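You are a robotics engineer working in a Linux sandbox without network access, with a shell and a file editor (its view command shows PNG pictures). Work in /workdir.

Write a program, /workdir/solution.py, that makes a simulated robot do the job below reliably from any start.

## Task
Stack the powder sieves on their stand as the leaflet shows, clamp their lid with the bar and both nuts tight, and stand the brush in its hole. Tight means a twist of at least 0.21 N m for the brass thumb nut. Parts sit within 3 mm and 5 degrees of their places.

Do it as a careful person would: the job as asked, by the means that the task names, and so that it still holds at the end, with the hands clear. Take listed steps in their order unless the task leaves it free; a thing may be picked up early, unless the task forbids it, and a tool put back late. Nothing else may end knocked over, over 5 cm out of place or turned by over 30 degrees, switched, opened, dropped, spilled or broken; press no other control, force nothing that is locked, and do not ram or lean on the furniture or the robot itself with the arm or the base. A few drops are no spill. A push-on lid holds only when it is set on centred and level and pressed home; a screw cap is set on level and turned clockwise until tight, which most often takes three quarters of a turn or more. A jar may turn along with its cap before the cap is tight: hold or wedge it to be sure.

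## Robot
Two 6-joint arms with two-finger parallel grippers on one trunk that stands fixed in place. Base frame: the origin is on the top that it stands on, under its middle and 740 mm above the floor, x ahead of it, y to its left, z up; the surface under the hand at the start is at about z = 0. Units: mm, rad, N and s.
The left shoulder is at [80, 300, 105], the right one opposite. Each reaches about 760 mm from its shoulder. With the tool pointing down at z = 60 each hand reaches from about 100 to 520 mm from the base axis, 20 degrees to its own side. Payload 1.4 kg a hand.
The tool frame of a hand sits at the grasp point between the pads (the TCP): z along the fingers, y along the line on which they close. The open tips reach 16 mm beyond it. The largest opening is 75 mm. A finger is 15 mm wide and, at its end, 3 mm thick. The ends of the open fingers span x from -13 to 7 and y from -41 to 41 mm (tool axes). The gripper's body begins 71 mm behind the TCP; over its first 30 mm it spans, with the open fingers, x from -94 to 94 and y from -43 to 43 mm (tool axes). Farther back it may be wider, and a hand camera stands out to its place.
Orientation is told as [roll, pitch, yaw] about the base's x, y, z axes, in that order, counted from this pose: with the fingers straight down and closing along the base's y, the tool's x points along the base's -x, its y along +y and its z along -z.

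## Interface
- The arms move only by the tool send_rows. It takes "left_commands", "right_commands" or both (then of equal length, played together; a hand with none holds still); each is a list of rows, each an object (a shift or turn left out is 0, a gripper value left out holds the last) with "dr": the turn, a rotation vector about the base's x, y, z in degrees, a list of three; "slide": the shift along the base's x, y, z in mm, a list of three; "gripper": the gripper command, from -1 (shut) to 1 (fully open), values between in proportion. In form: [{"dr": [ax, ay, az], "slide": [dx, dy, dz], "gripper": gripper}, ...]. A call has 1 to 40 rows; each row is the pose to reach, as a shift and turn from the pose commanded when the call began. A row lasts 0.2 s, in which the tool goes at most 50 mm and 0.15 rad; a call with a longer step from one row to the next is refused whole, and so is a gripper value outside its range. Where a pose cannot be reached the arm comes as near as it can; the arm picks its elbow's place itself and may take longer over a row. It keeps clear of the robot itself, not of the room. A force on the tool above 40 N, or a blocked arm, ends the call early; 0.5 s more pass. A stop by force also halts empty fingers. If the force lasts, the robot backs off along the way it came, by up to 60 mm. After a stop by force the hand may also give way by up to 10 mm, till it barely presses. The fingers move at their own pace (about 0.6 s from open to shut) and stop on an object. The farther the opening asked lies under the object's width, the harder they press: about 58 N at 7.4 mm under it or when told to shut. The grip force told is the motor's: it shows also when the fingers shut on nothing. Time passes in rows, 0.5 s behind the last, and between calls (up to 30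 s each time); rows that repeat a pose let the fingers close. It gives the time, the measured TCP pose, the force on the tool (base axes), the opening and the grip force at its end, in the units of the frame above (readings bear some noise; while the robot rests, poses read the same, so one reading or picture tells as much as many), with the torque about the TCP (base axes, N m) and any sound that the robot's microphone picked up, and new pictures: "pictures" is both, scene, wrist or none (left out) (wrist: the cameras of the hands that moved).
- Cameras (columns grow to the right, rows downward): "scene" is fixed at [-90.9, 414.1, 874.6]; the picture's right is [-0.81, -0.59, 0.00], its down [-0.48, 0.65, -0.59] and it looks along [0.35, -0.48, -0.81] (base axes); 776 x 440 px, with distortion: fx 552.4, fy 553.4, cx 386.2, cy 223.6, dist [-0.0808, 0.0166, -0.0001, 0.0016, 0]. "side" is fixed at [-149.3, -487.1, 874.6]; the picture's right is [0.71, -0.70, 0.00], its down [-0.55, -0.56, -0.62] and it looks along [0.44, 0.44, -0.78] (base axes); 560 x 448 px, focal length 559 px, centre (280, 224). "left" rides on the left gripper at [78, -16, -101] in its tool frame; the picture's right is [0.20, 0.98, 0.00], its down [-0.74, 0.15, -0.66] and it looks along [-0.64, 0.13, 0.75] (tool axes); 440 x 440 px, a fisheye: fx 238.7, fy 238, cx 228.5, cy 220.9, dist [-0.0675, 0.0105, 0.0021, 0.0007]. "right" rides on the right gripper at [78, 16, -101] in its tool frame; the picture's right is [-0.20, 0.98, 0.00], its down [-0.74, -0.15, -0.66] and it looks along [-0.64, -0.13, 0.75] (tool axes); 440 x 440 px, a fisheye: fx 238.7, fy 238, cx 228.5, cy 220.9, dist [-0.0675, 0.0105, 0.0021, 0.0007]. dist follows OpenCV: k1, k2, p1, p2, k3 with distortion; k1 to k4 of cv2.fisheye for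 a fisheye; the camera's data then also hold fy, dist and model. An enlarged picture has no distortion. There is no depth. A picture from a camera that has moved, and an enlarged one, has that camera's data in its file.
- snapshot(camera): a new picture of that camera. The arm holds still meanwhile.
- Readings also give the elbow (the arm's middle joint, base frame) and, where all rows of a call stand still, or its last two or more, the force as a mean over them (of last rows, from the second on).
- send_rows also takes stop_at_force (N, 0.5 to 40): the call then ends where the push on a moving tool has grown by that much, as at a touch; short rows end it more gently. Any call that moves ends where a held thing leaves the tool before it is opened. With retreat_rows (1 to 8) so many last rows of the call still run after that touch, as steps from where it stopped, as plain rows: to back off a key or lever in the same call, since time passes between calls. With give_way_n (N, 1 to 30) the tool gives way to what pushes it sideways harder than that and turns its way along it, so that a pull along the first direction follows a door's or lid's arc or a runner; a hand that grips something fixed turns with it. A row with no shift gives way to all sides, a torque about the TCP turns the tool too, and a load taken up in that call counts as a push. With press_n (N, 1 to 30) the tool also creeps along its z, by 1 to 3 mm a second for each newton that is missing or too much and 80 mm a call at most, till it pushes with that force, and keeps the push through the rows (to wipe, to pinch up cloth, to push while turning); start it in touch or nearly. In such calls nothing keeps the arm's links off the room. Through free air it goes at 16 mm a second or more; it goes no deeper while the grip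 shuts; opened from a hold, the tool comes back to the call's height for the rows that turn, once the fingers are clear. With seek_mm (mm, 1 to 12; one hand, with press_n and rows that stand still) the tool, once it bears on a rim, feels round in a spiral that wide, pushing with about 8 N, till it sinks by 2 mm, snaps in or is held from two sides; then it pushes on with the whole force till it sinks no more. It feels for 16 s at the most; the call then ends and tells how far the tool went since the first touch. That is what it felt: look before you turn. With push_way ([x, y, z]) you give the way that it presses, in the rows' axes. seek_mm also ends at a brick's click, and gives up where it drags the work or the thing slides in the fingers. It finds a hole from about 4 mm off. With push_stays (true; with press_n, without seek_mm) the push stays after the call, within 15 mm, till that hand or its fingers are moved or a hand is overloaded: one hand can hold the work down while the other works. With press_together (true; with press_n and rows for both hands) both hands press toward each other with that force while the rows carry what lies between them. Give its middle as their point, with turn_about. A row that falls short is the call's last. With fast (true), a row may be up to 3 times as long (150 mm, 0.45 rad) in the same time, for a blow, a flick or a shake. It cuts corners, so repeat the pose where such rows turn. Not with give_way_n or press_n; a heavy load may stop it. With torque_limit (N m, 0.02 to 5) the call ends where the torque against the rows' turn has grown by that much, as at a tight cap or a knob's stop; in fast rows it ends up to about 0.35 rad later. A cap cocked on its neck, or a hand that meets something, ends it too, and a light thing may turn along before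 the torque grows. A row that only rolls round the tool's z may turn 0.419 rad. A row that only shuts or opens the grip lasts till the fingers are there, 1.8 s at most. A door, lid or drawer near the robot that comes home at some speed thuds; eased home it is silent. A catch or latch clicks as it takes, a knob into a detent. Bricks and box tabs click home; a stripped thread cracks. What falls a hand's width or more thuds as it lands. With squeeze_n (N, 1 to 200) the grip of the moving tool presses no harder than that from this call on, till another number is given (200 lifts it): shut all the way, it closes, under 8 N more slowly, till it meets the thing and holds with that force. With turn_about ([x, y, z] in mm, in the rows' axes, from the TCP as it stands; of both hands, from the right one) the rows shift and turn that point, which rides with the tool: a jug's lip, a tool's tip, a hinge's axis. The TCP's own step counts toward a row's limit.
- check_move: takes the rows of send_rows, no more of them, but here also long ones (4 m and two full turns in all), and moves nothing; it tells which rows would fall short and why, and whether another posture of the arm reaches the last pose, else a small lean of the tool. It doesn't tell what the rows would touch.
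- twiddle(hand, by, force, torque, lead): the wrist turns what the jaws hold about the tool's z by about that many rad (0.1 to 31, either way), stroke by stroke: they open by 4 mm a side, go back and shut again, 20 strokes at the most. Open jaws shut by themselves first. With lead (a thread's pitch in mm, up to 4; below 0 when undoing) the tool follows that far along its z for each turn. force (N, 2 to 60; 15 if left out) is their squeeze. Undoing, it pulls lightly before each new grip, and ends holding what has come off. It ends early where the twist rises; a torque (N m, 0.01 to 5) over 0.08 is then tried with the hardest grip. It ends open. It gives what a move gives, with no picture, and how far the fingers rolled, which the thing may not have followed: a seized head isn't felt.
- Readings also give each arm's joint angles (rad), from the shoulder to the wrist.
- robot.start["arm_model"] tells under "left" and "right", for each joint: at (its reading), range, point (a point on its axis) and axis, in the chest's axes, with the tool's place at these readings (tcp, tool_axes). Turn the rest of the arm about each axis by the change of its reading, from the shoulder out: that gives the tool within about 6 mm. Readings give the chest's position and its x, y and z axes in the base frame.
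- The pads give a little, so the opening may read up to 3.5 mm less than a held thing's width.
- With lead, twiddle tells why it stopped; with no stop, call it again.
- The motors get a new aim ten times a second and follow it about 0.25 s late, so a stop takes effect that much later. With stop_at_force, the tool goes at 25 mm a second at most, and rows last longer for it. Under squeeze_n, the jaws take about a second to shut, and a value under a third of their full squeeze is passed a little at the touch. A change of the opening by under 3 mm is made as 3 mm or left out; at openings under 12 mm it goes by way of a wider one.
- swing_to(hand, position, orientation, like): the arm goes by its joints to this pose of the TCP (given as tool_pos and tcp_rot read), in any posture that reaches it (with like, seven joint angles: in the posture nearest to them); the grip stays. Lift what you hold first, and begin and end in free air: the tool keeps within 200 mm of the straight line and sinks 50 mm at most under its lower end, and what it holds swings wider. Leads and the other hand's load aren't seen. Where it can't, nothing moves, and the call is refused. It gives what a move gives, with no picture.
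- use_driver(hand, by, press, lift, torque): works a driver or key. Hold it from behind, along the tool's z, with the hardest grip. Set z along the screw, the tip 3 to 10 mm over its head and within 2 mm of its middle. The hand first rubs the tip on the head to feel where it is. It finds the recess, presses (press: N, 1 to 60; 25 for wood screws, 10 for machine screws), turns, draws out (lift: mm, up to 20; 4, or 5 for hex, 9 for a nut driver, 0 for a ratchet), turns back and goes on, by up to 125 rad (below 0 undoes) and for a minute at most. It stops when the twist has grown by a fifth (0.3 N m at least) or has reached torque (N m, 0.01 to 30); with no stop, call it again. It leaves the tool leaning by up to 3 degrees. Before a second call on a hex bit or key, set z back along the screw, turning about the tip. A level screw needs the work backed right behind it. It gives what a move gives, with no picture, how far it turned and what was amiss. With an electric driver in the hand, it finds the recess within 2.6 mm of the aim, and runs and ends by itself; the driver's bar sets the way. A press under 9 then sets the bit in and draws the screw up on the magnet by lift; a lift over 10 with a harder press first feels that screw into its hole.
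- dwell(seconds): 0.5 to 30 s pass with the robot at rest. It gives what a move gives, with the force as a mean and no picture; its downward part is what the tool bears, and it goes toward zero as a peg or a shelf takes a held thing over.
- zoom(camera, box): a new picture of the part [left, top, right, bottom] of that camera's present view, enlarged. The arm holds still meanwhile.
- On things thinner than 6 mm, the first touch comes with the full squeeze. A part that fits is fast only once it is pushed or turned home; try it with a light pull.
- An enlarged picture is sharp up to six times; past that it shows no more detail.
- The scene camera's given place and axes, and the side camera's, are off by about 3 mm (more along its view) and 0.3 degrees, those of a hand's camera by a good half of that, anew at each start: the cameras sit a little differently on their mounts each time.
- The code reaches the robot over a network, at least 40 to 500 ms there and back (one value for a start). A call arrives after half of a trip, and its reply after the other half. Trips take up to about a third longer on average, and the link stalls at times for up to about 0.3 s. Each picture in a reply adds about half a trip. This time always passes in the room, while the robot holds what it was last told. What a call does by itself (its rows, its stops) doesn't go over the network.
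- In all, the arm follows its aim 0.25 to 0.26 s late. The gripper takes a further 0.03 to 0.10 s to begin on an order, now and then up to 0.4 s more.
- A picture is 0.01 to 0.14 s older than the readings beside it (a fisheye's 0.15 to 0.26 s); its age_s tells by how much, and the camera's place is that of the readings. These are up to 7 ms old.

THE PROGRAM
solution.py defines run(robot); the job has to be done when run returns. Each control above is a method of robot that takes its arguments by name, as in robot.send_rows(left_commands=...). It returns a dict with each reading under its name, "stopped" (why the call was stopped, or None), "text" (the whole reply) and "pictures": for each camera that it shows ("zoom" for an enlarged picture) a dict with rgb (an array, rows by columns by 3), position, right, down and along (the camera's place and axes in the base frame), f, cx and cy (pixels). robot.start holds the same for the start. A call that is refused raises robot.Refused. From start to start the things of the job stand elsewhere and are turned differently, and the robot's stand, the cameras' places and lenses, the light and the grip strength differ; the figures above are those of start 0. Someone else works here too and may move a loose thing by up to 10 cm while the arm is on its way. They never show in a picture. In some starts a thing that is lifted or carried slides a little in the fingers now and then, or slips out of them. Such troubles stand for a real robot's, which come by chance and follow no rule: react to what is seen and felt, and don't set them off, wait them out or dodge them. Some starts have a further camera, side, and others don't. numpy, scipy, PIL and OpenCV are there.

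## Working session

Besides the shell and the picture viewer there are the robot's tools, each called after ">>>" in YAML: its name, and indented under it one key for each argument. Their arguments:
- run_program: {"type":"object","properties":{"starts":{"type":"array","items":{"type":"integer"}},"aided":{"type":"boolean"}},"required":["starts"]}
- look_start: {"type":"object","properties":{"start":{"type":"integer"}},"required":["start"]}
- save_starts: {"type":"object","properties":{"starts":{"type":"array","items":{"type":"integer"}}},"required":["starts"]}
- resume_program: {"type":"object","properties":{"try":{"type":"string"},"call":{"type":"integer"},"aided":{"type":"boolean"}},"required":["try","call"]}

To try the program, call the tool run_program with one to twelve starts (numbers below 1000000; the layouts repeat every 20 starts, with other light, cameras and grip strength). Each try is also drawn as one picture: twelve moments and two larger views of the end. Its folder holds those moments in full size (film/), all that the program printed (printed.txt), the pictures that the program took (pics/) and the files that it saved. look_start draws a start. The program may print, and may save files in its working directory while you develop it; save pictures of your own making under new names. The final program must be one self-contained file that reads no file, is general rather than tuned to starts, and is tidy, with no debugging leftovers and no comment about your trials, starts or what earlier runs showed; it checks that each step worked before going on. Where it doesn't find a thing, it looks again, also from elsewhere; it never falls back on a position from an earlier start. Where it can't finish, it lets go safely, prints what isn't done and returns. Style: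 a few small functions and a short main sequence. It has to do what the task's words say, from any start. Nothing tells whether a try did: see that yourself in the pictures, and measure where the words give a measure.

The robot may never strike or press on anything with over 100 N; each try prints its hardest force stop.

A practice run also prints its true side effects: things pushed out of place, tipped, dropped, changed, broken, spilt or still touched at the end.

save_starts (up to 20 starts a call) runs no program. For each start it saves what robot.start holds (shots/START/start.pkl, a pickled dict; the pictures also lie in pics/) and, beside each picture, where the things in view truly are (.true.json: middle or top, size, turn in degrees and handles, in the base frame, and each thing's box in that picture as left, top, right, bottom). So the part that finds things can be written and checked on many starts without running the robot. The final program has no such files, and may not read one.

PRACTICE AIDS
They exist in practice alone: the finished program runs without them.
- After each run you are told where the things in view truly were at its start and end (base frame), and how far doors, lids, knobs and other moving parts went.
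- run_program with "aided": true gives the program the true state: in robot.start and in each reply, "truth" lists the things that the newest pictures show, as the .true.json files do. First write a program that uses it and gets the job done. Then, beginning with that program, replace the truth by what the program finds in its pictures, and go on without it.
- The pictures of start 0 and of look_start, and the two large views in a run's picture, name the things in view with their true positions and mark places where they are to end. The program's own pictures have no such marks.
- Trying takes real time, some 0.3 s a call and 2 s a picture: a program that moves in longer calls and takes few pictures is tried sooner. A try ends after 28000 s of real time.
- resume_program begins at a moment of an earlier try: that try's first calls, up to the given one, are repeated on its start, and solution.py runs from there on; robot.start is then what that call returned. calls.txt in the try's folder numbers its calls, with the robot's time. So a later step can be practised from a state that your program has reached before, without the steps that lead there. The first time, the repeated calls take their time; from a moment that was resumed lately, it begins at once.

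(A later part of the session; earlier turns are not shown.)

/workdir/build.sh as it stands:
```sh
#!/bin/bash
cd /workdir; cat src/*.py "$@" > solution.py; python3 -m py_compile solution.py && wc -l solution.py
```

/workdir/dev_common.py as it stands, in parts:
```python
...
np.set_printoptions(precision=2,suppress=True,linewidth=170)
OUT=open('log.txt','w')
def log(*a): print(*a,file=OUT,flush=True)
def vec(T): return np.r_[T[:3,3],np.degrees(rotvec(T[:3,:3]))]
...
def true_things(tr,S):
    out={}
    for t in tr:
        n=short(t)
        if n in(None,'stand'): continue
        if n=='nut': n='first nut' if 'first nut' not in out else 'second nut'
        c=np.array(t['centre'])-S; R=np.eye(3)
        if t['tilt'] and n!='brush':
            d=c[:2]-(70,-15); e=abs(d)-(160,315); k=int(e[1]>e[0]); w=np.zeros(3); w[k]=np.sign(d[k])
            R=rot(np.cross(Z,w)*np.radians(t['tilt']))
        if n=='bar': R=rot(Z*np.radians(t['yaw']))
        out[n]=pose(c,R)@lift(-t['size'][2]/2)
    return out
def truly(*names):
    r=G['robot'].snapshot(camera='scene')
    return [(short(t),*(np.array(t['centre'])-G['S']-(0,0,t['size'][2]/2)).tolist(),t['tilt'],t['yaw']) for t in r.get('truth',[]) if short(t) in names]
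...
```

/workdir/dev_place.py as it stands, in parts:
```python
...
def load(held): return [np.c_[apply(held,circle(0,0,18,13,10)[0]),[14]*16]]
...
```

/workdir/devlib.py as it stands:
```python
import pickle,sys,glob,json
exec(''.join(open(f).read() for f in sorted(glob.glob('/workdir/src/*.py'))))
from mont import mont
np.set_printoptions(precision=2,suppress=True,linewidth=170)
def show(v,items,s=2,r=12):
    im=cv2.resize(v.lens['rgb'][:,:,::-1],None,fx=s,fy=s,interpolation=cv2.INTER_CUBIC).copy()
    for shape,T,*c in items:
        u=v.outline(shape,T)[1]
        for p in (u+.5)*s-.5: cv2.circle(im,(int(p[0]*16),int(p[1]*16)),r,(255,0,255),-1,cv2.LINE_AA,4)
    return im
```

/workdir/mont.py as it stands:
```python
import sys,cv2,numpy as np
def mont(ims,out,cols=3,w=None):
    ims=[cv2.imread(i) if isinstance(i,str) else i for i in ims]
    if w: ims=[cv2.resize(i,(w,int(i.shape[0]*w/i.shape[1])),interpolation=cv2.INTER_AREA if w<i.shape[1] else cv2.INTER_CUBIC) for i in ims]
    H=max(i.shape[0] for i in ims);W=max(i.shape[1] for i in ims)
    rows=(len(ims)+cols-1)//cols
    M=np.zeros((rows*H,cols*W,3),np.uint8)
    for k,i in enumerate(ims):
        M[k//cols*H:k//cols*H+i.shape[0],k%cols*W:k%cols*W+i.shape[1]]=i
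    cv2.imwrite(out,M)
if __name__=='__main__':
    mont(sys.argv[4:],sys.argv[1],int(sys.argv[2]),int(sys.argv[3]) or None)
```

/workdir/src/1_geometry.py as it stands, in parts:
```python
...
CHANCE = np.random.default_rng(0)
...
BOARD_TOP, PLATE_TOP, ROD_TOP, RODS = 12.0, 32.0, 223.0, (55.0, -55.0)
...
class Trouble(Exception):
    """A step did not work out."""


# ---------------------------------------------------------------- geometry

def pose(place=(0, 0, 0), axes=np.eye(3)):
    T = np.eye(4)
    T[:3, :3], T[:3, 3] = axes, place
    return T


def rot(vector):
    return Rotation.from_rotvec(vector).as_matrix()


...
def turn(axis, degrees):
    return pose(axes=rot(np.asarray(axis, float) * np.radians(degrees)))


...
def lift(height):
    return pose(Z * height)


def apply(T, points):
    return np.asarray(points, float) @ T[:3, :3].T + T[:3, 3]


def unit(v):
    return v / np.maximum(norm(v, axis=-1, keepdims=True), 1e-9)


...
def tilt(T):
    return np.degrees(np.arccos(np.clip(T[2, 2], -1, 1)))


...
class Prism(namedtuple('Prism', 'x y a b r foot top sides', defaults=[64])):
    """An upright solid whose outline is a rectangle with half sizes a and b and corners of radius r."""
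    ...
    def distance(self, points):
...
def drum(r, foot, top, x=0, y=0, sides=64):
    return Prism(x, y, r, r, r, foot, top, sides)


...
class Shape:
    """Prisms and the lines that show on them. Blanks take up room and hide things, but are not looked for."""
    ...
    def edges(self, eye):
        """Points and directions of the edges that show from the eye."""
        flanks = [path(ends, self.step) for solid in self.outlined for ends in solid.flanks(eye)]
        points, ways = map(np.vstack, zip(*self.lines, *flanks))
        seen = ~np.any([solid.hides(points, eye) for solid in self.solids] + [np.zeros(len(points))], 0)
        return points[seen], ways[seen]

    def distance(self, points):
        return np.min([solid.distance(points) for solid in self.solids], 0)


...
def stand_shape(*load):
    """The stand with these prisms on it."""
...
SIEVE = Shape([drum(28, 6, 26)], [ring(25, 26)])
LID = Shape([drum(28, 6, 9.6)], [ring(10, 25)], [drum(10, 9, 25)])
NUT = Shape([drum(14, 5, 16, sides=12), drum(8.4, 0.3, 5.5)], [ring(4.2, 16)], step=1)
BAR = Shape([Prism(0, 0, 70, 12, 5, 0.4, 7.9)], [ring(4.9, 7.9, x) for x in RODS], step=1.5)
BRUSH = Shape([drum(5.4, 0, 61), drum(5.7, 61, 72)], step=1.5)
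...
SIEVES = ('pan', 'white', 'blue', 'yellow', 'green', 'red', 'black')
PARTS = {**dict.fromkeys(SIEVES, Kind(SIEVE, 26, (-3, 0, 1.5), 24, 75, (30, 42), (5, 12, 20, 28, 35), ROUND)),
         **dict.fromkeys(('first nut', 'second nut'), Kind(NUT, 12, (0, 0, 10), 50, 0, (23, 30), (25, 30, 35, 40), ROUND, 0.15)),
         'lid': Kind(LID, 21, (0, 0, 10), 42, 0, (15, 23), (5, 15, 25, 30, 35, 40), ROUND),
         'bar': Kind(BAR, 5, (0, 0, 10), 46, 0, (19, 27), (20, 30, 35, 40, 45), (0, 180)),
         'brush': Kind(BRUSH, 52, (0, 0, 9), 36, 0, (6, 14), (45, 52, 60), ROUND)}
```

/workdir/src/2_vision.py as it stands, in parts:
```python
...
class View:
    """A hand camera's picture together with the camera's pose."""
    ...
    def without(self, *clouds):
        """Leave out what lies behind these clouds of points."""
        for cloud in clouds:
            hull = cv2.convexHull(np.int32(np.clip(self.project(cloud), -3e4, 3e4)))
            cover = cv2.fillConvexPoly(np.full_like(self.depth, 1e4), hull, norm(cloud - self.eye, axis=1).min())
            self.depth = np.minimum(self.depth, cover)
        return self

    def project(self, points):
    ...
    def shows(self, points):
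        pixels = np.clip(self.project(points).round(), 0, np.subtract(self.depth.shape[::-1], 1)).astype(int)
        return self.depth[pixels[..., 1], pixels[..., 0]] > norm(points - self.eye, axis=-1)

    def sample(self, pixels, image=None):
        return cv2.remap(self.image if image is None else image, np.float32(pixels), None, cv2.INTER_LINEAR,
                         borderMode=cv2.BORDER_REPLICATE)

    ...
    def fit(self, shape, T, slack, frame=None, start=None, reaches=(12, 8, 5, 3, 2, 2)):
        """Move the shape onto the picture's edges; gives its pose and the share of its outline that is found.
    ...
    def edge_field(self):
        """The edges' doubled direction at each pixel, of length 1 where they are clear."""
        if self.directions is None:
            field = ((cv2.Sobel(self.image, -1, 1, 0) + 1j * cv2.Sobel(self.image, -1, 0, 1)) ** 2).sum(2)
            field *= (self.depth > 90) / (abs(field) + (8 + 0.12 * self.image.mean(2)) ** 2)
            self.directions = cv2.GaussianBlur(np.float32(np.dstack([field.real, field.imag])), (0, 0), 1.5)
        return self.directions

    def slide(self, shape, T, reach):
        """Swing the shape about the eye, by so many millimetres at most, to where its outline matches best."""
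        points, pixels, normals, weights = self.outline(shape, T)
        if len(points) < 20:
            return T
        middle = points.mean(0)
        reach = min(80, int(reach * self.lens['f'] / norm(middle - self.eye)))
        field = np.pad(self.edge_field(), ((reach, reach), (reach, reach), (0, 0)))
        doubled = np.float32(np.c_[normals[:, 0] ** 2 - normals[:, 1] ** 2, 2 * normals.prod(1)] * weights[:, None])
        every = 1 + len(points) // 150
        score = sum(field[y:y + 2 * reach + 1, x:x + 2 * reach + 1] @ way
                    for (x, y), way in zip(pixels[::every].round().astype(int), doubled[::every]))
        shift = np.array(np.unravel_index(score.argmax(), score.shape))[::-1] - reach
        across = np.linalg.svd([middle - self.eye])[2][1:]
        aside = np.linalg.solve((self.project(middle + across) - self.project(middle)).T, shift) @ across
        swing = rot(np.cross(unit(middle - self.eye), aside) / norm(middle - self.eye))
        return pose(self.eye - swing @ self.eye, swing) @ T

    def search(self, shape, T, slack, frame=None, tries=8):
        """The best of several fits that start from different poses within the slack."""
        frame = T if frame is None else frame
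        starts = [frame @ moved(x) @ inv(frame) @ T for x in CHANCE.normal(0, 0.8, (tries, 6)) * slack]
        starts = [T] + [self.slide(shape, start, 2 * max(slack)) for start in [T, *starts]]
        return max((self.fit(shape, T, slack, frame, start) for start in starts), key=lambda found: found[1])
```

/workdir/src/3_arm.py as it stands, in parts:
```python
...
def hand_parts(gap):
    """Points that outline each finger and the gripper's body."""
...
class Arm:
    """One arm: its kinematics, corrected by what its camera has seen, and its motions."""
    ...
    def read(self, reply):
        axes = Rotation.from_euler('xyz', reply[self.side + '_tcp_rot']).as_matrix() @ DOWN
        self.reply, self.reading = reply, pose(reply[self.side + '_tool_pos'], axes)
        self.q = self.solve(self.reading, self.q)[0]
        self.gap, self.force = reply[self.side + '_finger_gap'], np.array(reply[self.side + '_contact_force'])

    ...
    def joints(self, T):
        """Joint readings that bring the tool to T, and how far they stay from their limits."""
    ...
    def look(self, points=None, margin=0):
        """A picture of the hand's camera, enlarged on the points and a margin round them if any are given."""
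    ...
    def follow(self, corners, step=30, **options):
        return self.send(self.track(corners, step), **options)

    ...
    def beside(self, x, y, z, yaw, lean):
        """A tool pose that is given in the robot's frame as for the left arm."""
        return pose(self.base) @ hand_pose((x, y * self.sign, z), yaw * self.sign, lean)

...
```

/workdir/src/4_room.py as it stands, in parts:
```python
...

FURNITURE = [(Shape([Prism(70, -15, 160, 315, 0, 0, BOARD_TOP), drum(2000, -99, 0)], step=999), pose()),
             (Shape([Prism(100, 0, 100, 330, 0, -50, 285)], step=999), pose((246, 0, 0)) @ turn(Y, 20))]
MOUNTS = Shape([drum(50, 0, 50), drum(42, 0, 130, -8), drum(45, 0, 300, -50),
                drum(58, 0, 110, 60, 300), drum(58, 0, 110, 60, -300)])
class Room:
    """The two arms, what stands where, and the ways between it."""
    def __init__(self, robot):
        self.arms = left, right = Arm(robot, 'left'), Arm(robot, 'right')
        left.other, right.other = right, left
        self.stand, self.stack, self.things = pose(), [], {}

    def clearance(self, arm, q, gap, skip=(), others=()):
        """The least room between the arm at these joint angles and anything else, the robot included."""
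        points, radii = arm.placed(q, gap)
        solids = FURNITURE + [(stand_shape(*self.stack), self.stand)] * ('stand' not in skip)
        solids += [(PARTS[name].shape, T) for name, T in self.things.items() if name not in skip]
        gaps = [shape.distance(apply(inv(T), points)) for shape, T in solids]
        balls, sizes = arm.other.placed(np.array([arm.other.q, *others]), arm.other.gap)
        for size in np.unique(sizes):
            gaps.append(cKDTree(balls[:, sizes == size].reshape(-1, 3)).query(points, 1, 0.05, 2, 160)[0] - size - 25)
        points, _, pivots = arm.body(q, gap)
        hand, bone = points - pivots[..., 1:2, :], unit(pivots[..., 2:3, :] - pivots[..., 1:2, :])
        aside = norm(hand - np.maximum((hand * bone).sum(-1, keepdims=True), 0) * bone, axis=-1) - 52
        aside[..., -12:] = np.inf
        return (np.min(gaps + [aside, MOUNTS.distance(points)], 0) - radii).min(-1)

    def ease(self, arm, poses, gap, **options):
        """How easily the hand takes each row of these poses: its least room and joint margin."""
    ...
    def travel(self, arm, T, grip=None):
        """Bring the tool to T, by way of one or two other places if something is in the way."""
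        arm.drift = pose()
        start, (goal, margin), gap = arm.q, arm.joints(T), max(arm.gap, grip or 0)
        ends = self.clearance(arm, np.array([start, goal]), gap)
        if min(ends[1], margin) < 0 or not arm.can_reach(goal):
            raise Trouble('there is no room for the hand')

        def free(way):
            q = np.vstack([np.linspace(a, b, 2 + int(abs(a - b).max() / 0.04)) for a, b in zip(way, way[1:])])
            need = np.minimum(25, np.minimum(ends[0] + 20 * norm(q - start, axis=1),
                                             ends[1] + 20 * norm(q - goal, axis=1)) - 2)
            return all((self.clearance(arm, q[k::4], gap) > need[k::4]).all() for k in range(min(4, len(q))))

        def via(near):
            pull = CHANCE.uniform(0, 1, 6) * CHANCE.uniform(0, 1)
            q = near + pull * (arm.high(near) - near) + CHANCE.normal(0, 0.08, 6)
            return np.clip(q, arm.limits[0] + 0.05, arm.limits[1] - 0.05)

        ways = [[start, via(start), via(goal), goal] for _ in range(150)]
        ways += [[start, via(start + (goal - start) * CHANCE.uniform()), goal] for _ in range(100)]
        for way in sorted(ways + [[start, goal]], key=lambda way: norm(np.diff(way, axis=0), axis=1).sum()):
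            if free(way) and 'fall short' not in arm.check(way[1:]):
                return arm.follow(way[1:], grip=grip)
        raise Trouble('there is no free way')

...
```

```bash
cd /workdir && python3 - <<'EOF'
import re
s=open('src/2_vision.py').read()
s=s.replace('''    def slide(self, shape, T, reach):''','''    def scan(self, shape, poses):
        """How well the shape's outline matches the picture at each of these poses."""
        eyes = unit(np.einsum('nij,ni->nj', poses[:, :3, :3], self.eye - poses[:, :3, 3]))
        aspects, members = np.unique(np.round(4 * eyes) @ (1, 16, 256), return_index=True, return_inverse=True)[1:]
        scores = np.zeros(len(poses))
        for i, first in enumerate(aspects):
            points, ways = shape.edges(300 * eyes[first])
            T, every = poses[members == i], 1 + len(points) // 50
            pixels, ahead = (self.project(p[::every] @ np.swapaxes(T[:, :3, :3], 1, 2) + T[:, None, :3, 3])
                             for p in (points, points + ways))
            across = unit(ahead - pixels) @ (1j, -1)
            scores[members == i] = (self.sample(pixels, self.edge_field()) @ (1, -1j) * across ** 2).real.mean(1)
        return scores

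    def slide(self, shape, T, reach):''')
open('src/2_vision.py','w').write(s)
EOF
cat > t11.py <<'EOF'
from devlib import *
import time,sys
exec(open('dev_common.py').read().split('def truly')[0].replace("OUT=open('log.txt','w')","OUT=sys.stdout"))
BOARD=Prism(70,-15,160,315,0,-999,999)
def resting(spots,yaws=(0,),tips=(14,27)):
    beyond=BOARD.distance(spots)
    hinge=np.cross(Z,unit(np.stack([BOARD.distance(spots+a)-beyond for a in(X,Y,Z)],1)))
    edge=abs(beyond-12)<30
    places=[spots+np.outer(beyond<5,Z*BOARD_TOP)]+[spots[edge]+8*Z for _ in tips]
    turns=[0*hinge]+[hinge[edge]*np.radians(t) for t in tips]
    P=np.tile(np.eye(4),(sum(map(len,places)),1,1)); P[:,:3,3]=np.vstack(places); P[:,:3,:3]=rot(np.vstack(turns))
    return np.vstack([P@turn(Z,y) for y in yaws])
S,tr,LOG=pickle.load(open('runs/007_start%s/log.pkl'%sys.argv[1],'rb'))
things=true_things(tr,S)
G_=np.array([(x,y,0) for x in np.arange(60,560,4.) for y in np.arange(-480,480,4.)])-S
ims=[]
for side,k,lens,q,cam,tool in LOG:
    v=View(lens,cam).without(*[apply(tool,p) for p in hand_parts(75)])
    ray=v.eye-G_; ok=v.shows(G_+20*Z)&(norm(ray,axis=1)<520)&(unit(ray)[:,2]>.55)&(stand_shape().distance(G_+20*Z)>12)&(G_[:,0]<240)
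    spots=G_[ok]; items=[]; t0=time.time()
    for shape,yaws,tips in((SIEVE,(0,),(14,27)),(LID,(0,),(14,27)),(NUT,(0,),()),(BAR,range(0,180,10),()),(BRUSH,(0,),())):
        P=resting(spots,yaws,tips); t1=time.time(); sc=v.scan(shape,P); t1=time.time()-t1
        for n in range(6 if shape is SIEVE else 3):
            i=sc.argmax(); T=P[i]; s=sc[i]
            if s<.12: break
            sc[norm(P[:,:3,3]-T[:3,3],axis=1)<25]=-1
            T2,sh=v.fit(shape,T,(5,5,5,.06,.06,PARTS['first nut'].spin if shape is NUT else .06),reaches=(4,3,2,2))
            near=min(things,key=lambda n:norm(things[n][:3,3]-T2[:3,3])); d=norm(things[near][:3,3]-T2[:3,3])
            print(side,k,{id(SIEVE):'sieve',id(LID):'lid',id(NUT):'nut',id(BAR):'bar',id(BRUSH):'brush'}[id(shape)],'scan %.2f fit %.2f'%(s,sh),(near,'%.0f'%d,'tilt %.0f %.0f'%(tilt(T2),tilt(things[near]))) if d<40 else '-','t %.1f'%t1 if n==0 else '')
            if sh>.35: items.append((shape,T2))
    ims.append(show(v,items,1,6))
cv2.imwrite('v/m.jpg',np.vstack([np.hstack(ims[k:k+4]) for k in range(0,16,4)]))
EOF
python3 t11.py 0 > v/t.txt; grep -E "^(left|right) (0|1|4) " v/t.txt
```

```text
left 0 sieve scan 0.88 fit 0.65 ('yellow', '5', 'tilt 1 0') t 0.1
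left 0 sieve scan 0.78 fit 0.72 ('white', '3', 'tilt 2 0') 
left 0 sieve scan 0.66 fit 0.52 ('black', '26', 'tilt 1 0') 
left 0 sieve scan 0.37 fit 0.25 ('pan', '28', 'tilt 12 26') 
left 0 sieve scan 0.31 fit 0.20 - 
left 0 sieve scan 0.31 fit 0.19 ('first nut', '22', 'tilt 1 0') 
left 0 lid scan 0.76 fit 0.61 ('yellow', '6', 'tilt 1 0') t 0.1
left 0 lid scan 0.70 fit 0.60 ('white', '10', 'tilt 1 0') 
left 0 lid scan 0.46 fit 0.43 ('black', '19', 'tilt 5 0') 
left 0 nut scan 0.68 fit 0.70 ('first nut', '4', 'tilt 2 0') t 0.1
left 0 nut scan 0.57 fit 0.34 ('yellow', '7', 'tilt 3 0') 
left 0 nut scan 0.52 fit 0.47 ('white', '3', 'tilt 4 0') 
left 0 bar scan 0.60 fit 0.62 ('bar', '12', 'tilt 3 0') t 1.0
left 0 bar scan 0.53 fit 0.48 - 
left 0 bar scan 0.47 fit 0.40 - 
left 0 brush scan 0.46 fit 0.41 - t 0.0
left 0 brush scan 0.43 fit 0.37 - 
left 0 brush scan 0.42 fit 0.35 ('yellow', '34', 'tilt 4 0') 
left 1 sieve scan 0.89 fit 0.71 ('yellow', '4', 'tilt 1 0') t 0.1
left 1 sieve scan 0.80 fit 0.63 ('red', '4', 'tilt 2 0') 
left 1 sieve scan 0.71 fit 0.67 ('white', '4', 'tilt 1 0') 
left 1 sieve scan 0.69 fit 0.75 ('black', '1', 'tilt 1 0') 
left 1 sieve scan 0.64 fit 0.29 ('red', '25', 'tilt 20 0') 
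left 1 sieve scan 0.55 fit 0.50 ('black', '31', 'tilt 0 0') 
left 1 lid scan 0.77 fit 0.52 ('yellow', '12', 'tilt 4 0') t 0.1
left 1 lid scan 0.72 fit 0.70 ('white', '15', 'tilt 4 0') 
left 1 lid scan 0.70 fit 0.47 ('red', '7', 'tilt 3 0') 
left 1 nut scan 0.60 fit 0.66 ('first nut', '3', 'tilt 1 0') t 0.1
left 1 nut scan 0.58 fit 0.31 ('yellow', '6', 'tilt 1 0') 
left 1 nut scan 0.48 fit 0.28 ('red', '8', 'tilt 5 0') 
left 1 bar scan 0.53 fit 0.59 ('bar', '14', 'tilt 6 0') t 1.0
left 1 bar scan 0.50 fit 0.41 - 
left 1 bar scan 0.48 fit 0.42 - 
left 1 brush scan 0.37 fit 0.23 ('yellow', '33', 'tilt 3 0') t 0.1
left 1 brush scan 0.32 fit 0.32 - 
left 1 brush scan 0.31 fit 0.22 - 
left 4 sieve scan 0.61 fit 0.62 ('white', '4', 'tilt 3 0') t 0.1
left 4 sieve scan 0.55 fit 0.57 ('red', '4', 'tilt 3 0') 
left 4 sieve scan 0.49 fit 0.37 ('red', '35', 'tilt 11 0') 
left 4 sieve scan 0.44 fit 0.32 ('yellow', '20', 'tilt 2 0') 
left 4 sieve scan 0.35 fit 0.34 ('white', '32', 'tilt 1 0') 
left 4 sieve scan 0.34 fit 0.25 ('red', '29', 'tilt 31 0') 
left 4 lid scan 0.64 fit 0.64 ('white', '16', 'tilt 3 0') t 0.1
left 4 lid scan 0.62 fit 0.57 ('red', '12', 'tilt 1 0') 
left 4 lid scan 0.51 fit 0.48 ('white', '17', 'tilt 2 0') 
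left 4 nut scan 0.41 fit 0.30 ('red', '6', 'tilt 2 0') t 0.1
left 4 nut scan 0.34 fit 0.66 ('first nut', '8', 'tilt 2 0') 
left 4 nut scan 0.33 fit 0.25 - 
left 4 bar scan 0.49 fit 0.56 - t 1.3
left 4 bar scan 0.48 fit 0.27 - 
left 4 bar scan 0.48 fit 0.30 - 
left 4 brush scan 0.36 fit 0.30 - t 0.1
left 4 brush scan 0.35 fit 0.23 - 
left 4 brush scan 0.35 fit 0.40 - 
right 0 sieve scan 0.82 fit 0.69 ('green', '6', 'tilt 1 0') t 0.1
right 0 sieve scan 0.73 fit 0.76 ('black', '5', 'tilt 1 0') 
right 0 sieve scan 0.58 fit 0.56 ('white', '3', 'tilt 0 0') 
right 0 sieve scan 0.58 fit 0.77 ('red', '1', 'tilt 2 0') 
right 0 sieve scan 0.57 fit 0.49 ('black', '21', 'tilt 2 0') 
right 0 sieve scan 0.42 fit 0.21 ('first nut', '21', 'tilt 10 0') 
right 0 lid scan 0.69 fit 0.69 ('black', '7', 'tilt 3 0') t 0.1
right 0 lid scan 0.69 fit 0.65 ('green', '10', 'tilt 3 0') 
right 0 lid scan 0.54 fit 0.68 ('black', '20', 'tilt 2 0') 
right 0 nut scan 0.56 fit 0.73 ('first nut', '5', 'tilt 1 0') t 0.1
right 0 nut scan 0.54 fit 0.63 ('second nut', '2', 'tilt 3 0') 
right 0 nut scan 0.38 fit 0.37 ('brush', '13', 'tilt 3 0') 
right 0 bar scan 0.52 fit 0.51 - t 1.1
right 0 bar scan 0.48 fit 0.48 ('first nut', '30', 'tilt 1 0') 
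right 0 bar scan 0.46 fit 0.47 - 
right 0 brush scan 0.50 fit 0.45 - t 0.1
right 0 brush scan 0.47 fit 0.34 - 
right 0 brush scan 0.44 fit 0.40 - 
right 1 sieve scan 0.81 fit 0.63 ('green', '6', 'tilt 1 0') t 0.1
right 1 sieve scan 0.75 fit 0.72 ('black', '4', 'tilt 1 0') 
right 1 sieve scan 0.67 fit 0.67 ('pan', '5', 'tilt 26 26') 
right 1 sieve scan 0.58 fit 0.41 ('black', '26', 'tilt 4 0') 
right 1 sieve scan 0.58 fit 0.51 ('red', '34', 'tilt 0 0') 
right 1 sieve scan 0.40 fit 0.32 ('pan', '21', 'tilt 19 26') 
right 1 lid scan 0.71 fit 0.61 ('green', '11', 'tilt 3 0') t 0.1
right 1 lid scan 0.68 fit 0.65 ('black', '8', 'tilt 3 0') 
right 1 lid scan 0.61 fit 0.67 ('pan', '18', 'tilt 26 26') 
right 1 nut scan 0.60 fit 0.58 ('second nut', '4', 'tilt 1 0') t 0.1
right 1 nut scan 0.48 fit 0.65 ('first nut', '3', 'tilt 2 0') 
right 1 nut scan 0.41 fit 0.35 ('green', '10', 'tilt 2 0') 
right 1 bar scan 0.42 fit 0.36 - t 1.1
right 1 bar scan 0.41 fit 0.36 - 
right 1 bar scan 0.41 fit 0.38 - 
right 1 brush scan 0.39 fit 0.53 ('white', '19', 'tilt 1 0') t 0.1
right 1 brush scan 0.38 fit 0.42 - 
right 1 brush scan 0.37 fit 0.45 - 
right 4 sieve scan 0.86 fit 0.74 ('blue', '4', 'tilt 1 0') t 0.1
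right 4 sieve scan 0.65 fit 0.49 ('lid', '8', 'tilt 3 0') 
right 4 sieve scan 0.63 fit 0.68 ('pan', '6', 'tilt 25 26') 
right 4 sieve scan 0.42 fit 0.26 ('pan', '27', 'tilt 15 26') 
right 4 sieve scan 0.39 fit 0.48 ('second nut', '30', 'tilt 29 0') 
right 4 sieve scan 0.33 fit 0.50 ('second nut', '15', 'tilt 29 0') 
right 4 lid scan 0.77 fit 0.86 ('lid', '11', 'tilt 1 0') t 0.1
right 4 lid scan 0.74 fit 0.60 ('blue', '5', 'tilt 2 0') 
right 4 lid scan 0.60 fit 0.62 ('pan', '18', 'tilt 27 26') 
right 4 nut scan 0.47 fit 0.67 ('second nut', '7', 'tilt 1 0') t 0.1
right 4 nut scan 0.44 fit 0.31 ('lid', '6', 'tilt 2 0') 
right 4 nut scan 0.42 fit 0.32 ('blue', '9', 'tilt 1 0') 
right 4 bar scan 0.53 fit 0.57 ('second nut', '28', 'tilt 8 0') t 1.1
right 4 bar scan 0.51 fit 0.35 - 
right 4 bar scan 0.51 fit 0.34 - 
right 4 brush scan 0.38 fit 0.81 ('brush', '13', 'tilt 1 0') t 0.1
right 4 brush scan 0.38 fit 0.16 ('lid', '34', 'tilt 1 0') 
right 4 brush scan 0.37 fit 0.32 ('blue', '31', 'tilt 4 0') 
```

```bash
cd /workdir && python3 - <<'EOF'
s=open('src/4_room.py').read()
s=s.replace('''FURNITURE = [(Shape([Prism(70, -15, 160, 315, 0, 0, BOARD_TOP), drum(2000, -99, 0)], step=999), pose()),
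             (Shape([Prism(100, 0, 100, 330, 0, -50, 285)], step=999), pose((246, 0, 0)) @ turn(Y, 20))]''',
'''BOARD = Prism(70, -15, 160, 315, 0, -999, BOARD_TOP)
FURNITURE = [(Shape([BOARD, *(Prism(0, y - 15, 999, 300, 0, 0, 120) for y in (-880, 880))], step=999), pose()),
             (Shape([Prism(100, 0, 100, 330, 0, -50, 285)], step=999), pose((246, 0, 0)) @ turn(Y, 20))]''')
s=s.replace('''        self.stand, self.stack, self.things = pose(), [], {}
''','''        self.stand, self.stack, self.things, self.floor = pose(), [], {}, 100
''')
s=s.replace('''        gaps = [shape.distance(apply(inv(T), points)) for shape, T in solids]
''','''        gaps = [points[..., 2] - self.floor] + [shape.distance(apply(inv(T), points)) for shape, T in solids]
''')
open('src/4_room.py','w').write(s)
EOF
cat > src/5_finding.py <<'EOF'


# ---------------------------------------------------------------- finding

def sight_stand(arm, guesses=((0, 0, 0),)):
    """Teach the arm its errors by a look at the stand, if that shows."""
    shape, view = stand_shape(), arm.look()
    if not view.shows(shape.points).mean() > 0.6 * bool(arm.sightings):
        return
    T, share = max((view.search(shape, pose(at), (30, 30, 30, 0.1, 0.1, 0.1), pose(at) @ lift(80), 2) for at in guesses),
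                   key=lambda found: found[1])
    if share > 0.35:
        T, share = arm.look(apply(T, shape.points), 10).search(shape, T, (8, 8, 8, 0.05, 0.05, 0.05), T @ lift(80))
        if share > 0.5:
            arm.learn(T)


def find_stand(arm):
    """Raise the hand and look about till the stand is seen."""
    arm.follow(arm.joints([arm.beside(395, 300, 165, 0, 8), arm.beside(350, 320, 290, 0, 35)])[0])
    for place in ((240, 200, 295, -45, 36), (250, 290, 280, -60, 33), (170, 170, 300, -25, 42), (330, 300, 290, -80, 36)):
        arm.follow([arm.joints(arm.beside(*place))[0]])
        sight_stand(arm, list(product((-30, 30), (-90, 0, 90), [0])))
        if arm.sightings:
            return
    raise Trouble('the stand is not to be seen')


def table_top(room, step):
    """A grid of the spots where a loose part may lie."""
    spots = np.array(list(product(np.arange(50, 560, step), np.arange(-500, 500, step), [0]))) + room.arms[0].base * (1, 1, 0)
    free = (MOUNTS.distance(spots - room.arms[0].base + 20 * Z) > 15) & (spots[:, 0] < 240)
    return spots[free & (stand_shape().distance(apply(inv(room.stand), spots + 20 * Z)) > 10)]


def in_sight(view, spots):
    rays = view.eye - spots
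    return view.shows(spots) & (norm(rays, axis=-1) < 480) & (unit(rays)[..., 2] > 0.6)


def go_and_look(room, spots, weights):
    """Bring a free hand to where its camera takes in the most of these spots; gives that arm."""
    options = []
    for arm in room.arms:
        poses = np.array([arm.beside(*p) for p in CHANCE.uniform((120, 40, 150, -130, -5), (450, 400, 300, 100, 35), (400, 5))])
        arm.drift = pose()
        poses = poses[room.ease(arm, poses[:, None], 75) > 24]
        options += [(in_sight(View(arm.lens, T @ arm.mount).without(*(apply(T, part) for part in hand_parts(75))), spots)
                     @ weights, arm, T) for T in poses]
    for _, arm, T in sorted(options, key=lambda option: -option[0])[:10]:
        try:
            room.travel(arm, T, grip=75)
            return arm
        except NoWay:
            continue
    raise Trouble('there is no place to look from')


def find(room, names, near=None):
    """Look over the table, first near the given place, till these parts are found."""
    spots = table_top(room, 25) + 25 * Z
    weights = np.ones(len(spots)) if near is None else 0.02 + np.exp(-(norm(spots - near, axis=1) / 130) ** 2)
    for _ in range(24):
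        arm = go_and_look(room, spots, weights)
        if not room.stack:
            sight_stand(arm)
        view = arm.look()
        pick_out(room, arm, view, [name for name in names if name not in room.things])
        weights[in_sight(view, spots)] *= 0.2
        if set(names) <= set(room.things):
            return
    raise Trouble('not found: ' + ', '.join(name for name in names if name not in room.things))
EOF
python3 - <<'EOF'
s=open('/workdir/src/1_geometry.py').read()
s=s.replace('''    """A step did not work out."""
''','''    """A step did not work out."""


class NoWay(Trouble):
    """A move cannot be made, and was not begun."""
''')
open('/workdir/src/1_geometry.py','w').write(s)
s=open('/workdir/src/4_room.py').read()
s=s.replace("raise Trouble('there is no room for the hand')","raise NoWay('there is no room for the hand')").replace("raise Trouble('there is no free way')","raise NoWay('there is no free way')")
open('/workdir/src/4_room.py','w').write(s)
EOF
cat > dev_exp.py <<'EOF'

import time
DATA=[]
_learn=Arm.learn
def learn(self,T):
    _learn(self,T); log('learn',self.side,vec(T),'off',np.degrees(self.offsets),self.base+G['S'])
Arm.learn=learn
def pick_out(room,arm,view,names):
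    log('view',arm.side,vec(arm.reading)[:3],'t %.0f cpu %.0f'%(arm.reply['clock'],time.process_time())); DATA.append(('wide',arm.side,view.lens,view.camera,view.depth.astype(np.float16),arm.tool()))
    for n,T in G['things'].items():
        c=apply(T,(0,0,13))
        if in_sight(view,c) and view.shows(apply(T,PARTS[n].shape.points)).mean()>.85 and G.get(n,0)<2:
            z=arm.look(apply(T,PARTS[n].shape.points),18); DATA.append((n,arm.side,z.lens,z.camera,z.depth.astype(np.float16),arm.tool())); room.things[n]=T; G[n]=G.get(n,0)+1
def run(robot):
    tr=robot.start['truth']; G['S']=S=np.array([t['centre'] for t in tr if t['name']=='sieve stand'][0])*[1,1,0]+[0,15,0]; G['robot']=robot
    G['things']=true_things(tr,S); log(list(G['things']), time.ctime())
    room=Room(robot)
    try:
        for a in room.arms: find_stand(a)
        find(room,list(G['things']))
    finally:
        pickle.dump((S,G['things'],DATA),open('data.pkl','wb')); log('end',time.ctime())
EOF
./build.sh dev_common.py dev_exp.py
```

```text
880 solution.py
```

>>> run_program:
  starts: [0,4,6,8]
  aided: true

```text
start 0: the program ran to its end; ended at 93 s after 94 calls; force stops 0; side effects: none; picture: runs/027_start0/film.png
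truly, at the start (base frame, mm): steel sieve pan middle [130.0, -150.0, 22.0], turned -162.0 degrees; white powder sieve middle [229.0, 100.0, 25.0], turned 172.0 degrees; blue powder sieve middle [278.0, -379.0, 25.0], turned 90.0 degrees; yellow powder sieve middle [287.0, 192.0, 25.0], turned -170.0 degrees; green powder sieve middle [339.0, -176.0, 25.0], turned -152.0 degrees; red powder sieve middle [100.0, 101.0, 13.0], turned -30.0 degrees; black powder sieve middle [374.0, -82.0, 25.0], turned -14.0 degrees; sieve lid middle [194.0, -250.0, 25.0], turned -158.0 degrees; clamp bar middle [370.0, 120.0, 28.0], turned -90.0 degrees; sieve brush middle [370.0, -358.0, 61.0], turned -90.0 degrees; brass thumb nut middle [311.0, 68.0, 20.0], turned -143.0 degrees; brass thumb nut middle [439.0, -150.0, 20.0], turned -116.0 degrees; cream work board middle [300.0, -90.0, 17.0], turned -90.0 degrees; sieve stand middle [230.0, -90.0, 117.0], turned -90.0 degrees; leaflet middle [575.0, -21.0, 133.0], turned -91.0 degrees; folded grey t-shirt middle [347.0, 683.0, 31.0], turned 1.0 degrees
truly, at the end (base frame, mm): steel sieve pan middle [130.0, -150.0, 22.0], turned -162.0 degrees; white powder sieve middle [229.0, 100.0, 25.0], turned 172.0 degrees; blue powder sieve middle [278.0, -379.0, 25.0], turned 90.0 degrees; yellow powder sieve middle [287.0, 192.0, 25.0], turned -170.0 degrees; green powder sieve middle [339.0, -176.0, 25.0], turned -152.0 degrees; red powder sieve middle [100.0, 101.0, 13.0], turned -30.0 degrees; black powder sieve middle [374.0, -82.0, 25.0], turned -14.0 degrees; sieve lid middle [194.0, -250.0, 25.0], turned -158.0 degrees; clamp bar middle [370.0, 120.0, 28.0], turned -90.0 degrees; sieve brush middle [370.0, -358.0, 61.0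], turned -90.0 degrees; brass thumb nut middle [311.0, 68.0, 20.0], turned -143.0 degrees; brass thumb nut middle [439.0, -150.0, 20.0], turned -116.0 degrees; sieve stand middle [230.0, -90.0, 117.0], turned -90.0 degrees; cream work board middle [300.0, -90.0, 17.0], turned -90.0 degrees; leaflet middle [575.0, -21.0, 133.0], turned -91.0 degrees

start 4: the program ran to its end; ended at 117 s after 112 calls; force stops 0; side effects: none; picture: runs/027_start4/film.png
truly, at the start (base frame, mm): steel sieve pan middle [180.0, -223.0, 22.0], turned 68.0 degrees; white powder sieve middle [167.0, 292.0, 19.0], turned -178.0 degrees; blue powder sieve middle [333.0, -320.0, 20.0], turned 114.0 degrees; yellow powder sieve middle [346.0, 286.0, 25.0], turned 39.0 degrees; green powder sieve middle [353.0, -196.0, 25.0], turned -113.0 degrees; red powder sieve middle [160.0, -22.0, 13.0], turned 31.0 degrees; black powder sieve middle [340.0, 180.0, 25.0], turned -90.0 degrees; sieve lid middle [188.0, -317.0, 21.0], turned 161.0 degrees; clamp bar middle [420.0, 220.0, 28.0], turned -90.0 degrees; sieve brush middle [417.0, -260.0, 61.0], turned -94.0 degrees; brass thumb nut middle [466.0, 1.0, 20.0], turned -47.0 degrees; brass thumb nut middle [436.0, 111.0, 20.0], turned -154.0 degrees; cream work board middle [350.0, 10.0, 17.0], turned -90.0 degrees; sieve stand middle [280.0, 10.0, 117.0], turned -90.0 degrees; divider middle [315.0, -600.0, 34.0], turned 0.0 degrees; slotted block middle [315.0, -600.0, 10.0], turned 0.0 degrees
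truly, at the end (base frame, mm): steel sieve pan middle [180.0, -223.0, 22.0], turned 68.0 degrees; white powder sieve middle [167.0, 292.0, 19.0], turned -178.0 degrees; blue powder sieve middle [333.0, -320.0, 20.0], turned 114.0 degrees; yellow powder sieve middle [346.0, 286.0, 25.0], turned 39.0 degrees; green powder sieve middle [353.0, -196.0, 25.0], turned -113.0 degrees; red powder sieve middle [160.0, -22.0, 13.0], turned 31.0 degrees; black powder sieve middle [340.0, 180.0, 25.0], turned -90.0 degrees; sieve lid middle [188.0, -317.0, 21.0], turned 161.0 degrees; clamp bar middle [420.0, 220.0, 28.0], turned -90.0 degrees; sieve brush middle [417.0, -260.0, 61.0], turned -94.0 degrees; brass thumb nut middle [466.0, 1.0, 20.0], turned -47.0 degrees; brass thumb nut middle [436.0, 111.0, 20.0], turned -154.0 degrees; divider middle [315.0, -600.0, 34.0], turned 0.0 degrees; slotted block middle [315.0, -600.0, 10.0], turned 0.0 degrees; sieve stand middle [280.0, 10.0, 117.0], turned -90.0 degrees; cream work board middle [350.0, 10.0, 17.0], turned -90.0 degrees

start 6: the program ran to its end; ended at 78 s after 73 calls; force stops 0; side effects: none; picture: runs/027_start6/film.png
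truly, at the start (base frame, mm): steel sieve pan middle [120.0, -136.0, 19.0], turned 88.0 degrees; white powder sieve middle [121.0, 108.0, 19.0], turned -101.0 degrees; blue powder sieve middle [377.0, -216.0, 21.0], turned -9.0 degrees; yellow powder sieve middle [299.0, 422.0, 25.0], turned -135.0 degrees; green powder sieve middle [412.0, 126.0, 25.0], turned 125.0 degrees; red powder sieve middle [160.0, 383.0, 25.0], turned 47.0 degrees; black powder sieve middle [284.0, 259.0, 25.0], turned -69.0 degrees; sieve lid middle [151.0, -33.0, 25.0], turned -20.0 degrees; clamp bar middle [370.0, 320.0, 28.0], turned -90.0 degrees; sieve brush middle [370.0, -158.0, 61.0], turned -90.0 degrees; brass thumb nut middle [342.0, 80.0, 20.0], turned 92.0 degrees; brass thumb nut middle [382.0, 13.0, 20.0], turned -172.0 degrees; cream work board middle [300.0, 110.0, 17.0], turned -90.0 degrees; leaflet middle [572.0, 110.0, 133.0], turned -90.0 degrees; divider middle [265.0, -500.0, 34.0], turned 0.0 degrees; sieve stand middle [230.0, 110.0, 117.0], turned -90.0 degrees
truly, at the end (base frame, mm): steel sieve pan middle [120.0, -136.0, 19.0], turned 88.0 degrees; white powder sieve middle [121.0, 108.0, 19.0], turned -101.0 degrees; blue powder sieve middle [377.0, -216.0, 21.0], turned -9.0 degrees; yellow powder sieve middle [299.0, 422.0, 25.0], turned -135.0 degrees; green powder sieve middle [412.0, 126.0, 25.0], turned 125.0 degrees; red powder sieve middle [160.0, 383.0, 25.0], turned 47.0 degrees; black powder sieve middle [284.0, 259.0, 25.0], turned -69.0 degrees; sieve lid middle [151.0, -33.0, 25.0], turned -20.0 degrees; clamp bar middle [370.0, 320.0, 28.0], turned -90.0 degrees; sieve brush middle [370.0, -158.0, 61.0], turned -90.0 degrees; brass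 thumb nut middle [342.0, 80.0, 20.0], turned 92.0 degrees; brass thumb nut middle [382.0, 13.0, 20.0], turned -172.0 degrees; divider middle [265.0, -500.0, 34.0], turned 0.0 degrees; sieve stand middle [230.0, 110.0, 117.0], turned -90.0 degrees; slotted block middle [265.0, -500.0, 10.0], turned 0.0 degrees; cream work board middle [300.0, 110.0, 17.0], turned -90.0 degrees

start 8: the program ran to its end; ended at 99 s after 118 calls; force stops 0; side effects: none; picture: runs/027_start8/film.png
truly, at the start (base frame, mm): steel sieve pan middle [302.0, -86.0, 25.0], turned 70.0 degrees; white powder sieve middle [207.0, 384.0, 22.0], turned 158.0 degrees; blue powder sieve middle [341.0, -226.0, 25.0], turned -42.0 degrees; yellow powder sieve middle [317.0, 390.0, 20.0], turned -93.0 degrees; green powder sieve middle [453.0, 54.0, 25.0], turned 28.0 degrees; red powder sieve middle [166.0, 280.0, 19.0], turned -71.0 degrees; black powder sieve middle [340.0, 230.0, 25.0], turned -90.0 degrees; sieve lid middle [207.0, -208.0, 25.0], turned -15.0 degrees; clamp bar middle [420.0, 270.0, 28.0], turned -90.0 degrees; sieve brush middle [420.0, -208.0, 61.0], turned -90.0 degrees; brass thumb nut middle [428.0, 121.0, 20.0], turned 94.0 degrees; brass thumb nut middle [385.0, 15.0, 20.0], turned 98.0 degrees; cream work board middle [350.0, 60.0, 17.0], turned -90.0 degrees; sieve stand middle [280.0, 60.0, 117.0], turned -90.0 degrees; divider middle [315.0, -550.0, 34.0], turned 0.0 degrees; slotted block middle [315.0, -550.0, 10.0], turned 0.0 degrees
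truly, at the end (base frame, mm): steel sieve pan middle [302.0, -86.0, 25.0], turned 70.0 degrees; white powder sieve middle [207.0, 384.0, 22.0], turned 158.0 degrees; blue powder sieve middle [341.0, -226.0, 25.0], turned -42.0 degrees; yellow powder sieve middle [317.0, 390.0, 20.0], turned -93.0 degrees; green powder sieve middle [453.0, 54.0, 25.0], turned 28.0 degrees; red powder sieve middle [166.0, 280.0, 19.0], turned -71.0 degrees; black powder sieve middle [340.0, 230.0, 25.0], turned -90.0 degrees; sieve lid middle [207.0, -208.0, 25.0], turned -15.0 degrees; clamp bar middle [420.0, 270.0, 28.0], turned -90.0 degrees; sieve brush middle [420.0, -208.0, 61.0], turned -90.0 degrees; brass thumb nut middle [385.0, 15.0, 20.0], turned 98.0 degrees; sieve stand middle [280.0, 60.0, 117.0], turned -90.0 degrees; cream work board middle [350.0, 60.0, 17.0], turned -90.0 degrees
```

```bash
cd /workdir
cat > t12.py <<'EOF'
from devlib import *
import sys
rows=[]
names=list(SIEVES)+['lid','first nut','bar','brush']
for f in sys.argv[1:]:
    S,things,DATA=pickle.load(open(f+'/data.pkl','rb'))
    print(f,[d[0][:5] if d[0]!='wide' else '|' for d in DATA])
    for k in range(2):
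        row=[]
        for n in names:
            d=[d for d in DATA if d[0]==n]
            row.append(cv2.resize(d[k][2]['rgb'][:,:,::-1],(180,180),interpolation=cv2.INTER_AREA) if len(d)>k else np.zeros((180,180,3),np.uint8))
        rows.append(np.hstack(row))
cv2.imwrite('v/m.jpg',np.vstack(rows))
EOF
python3 t12.py runs/027_start*
```

```text
runs/027_start0 ['|', 'white', 'yello', 'black', 'bar', 'first', 'secon', '|', 'blue', 'green', 'black', 'brush', 'secon', '|', '|', 'pan', 'green', '|', 'white', 'yello', 'bar', 'first', '|', 'blue', 'brush', '|', 'red', '|', '|', '|', '|', '|', 'pan', 'lid']
runs/027_start4 ['|', 'blue', 'green', 'lid', 'brush', '|', 'yello', 'black', 'bar', 'secon', '|', 'yello', 'red', 'black', '|', 'blue', 'green', 'brush', '|', 'bar', '|', 'pan', 'red', 'lid', '|', 'first', 'secon', '|', '|', '|', '|', '|', 'first', '|', 'pan', '|', '|', 'white']
runs/027_start6 ['|', 'blue', 'brush', '|', 'green', 'black', 'bar', 'first', 'secon', '|', 'yello', 'red', 'bar', '|', 'pan', 'green', 'lid', 'first', 'secon', '|', '|', 'pan', 'lid', '|', 'yello', 'red', 'black', '|', 'white']
runs/027_start8 ['|', 'pan', 'blue', 'brush', '|', 'yello', 'green', 'black', 'bar', 'first', 'secon', '|', 'blue', 'brush', '|', 'yello', 'green', 'black', 'bar', 'first', 'secon', '|', '|', 'lid', '|', 'white', '|', '|', '|', '|', '|', 'pan', 'lid', '|', '|', 'white', '|', '|', 'red']
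```

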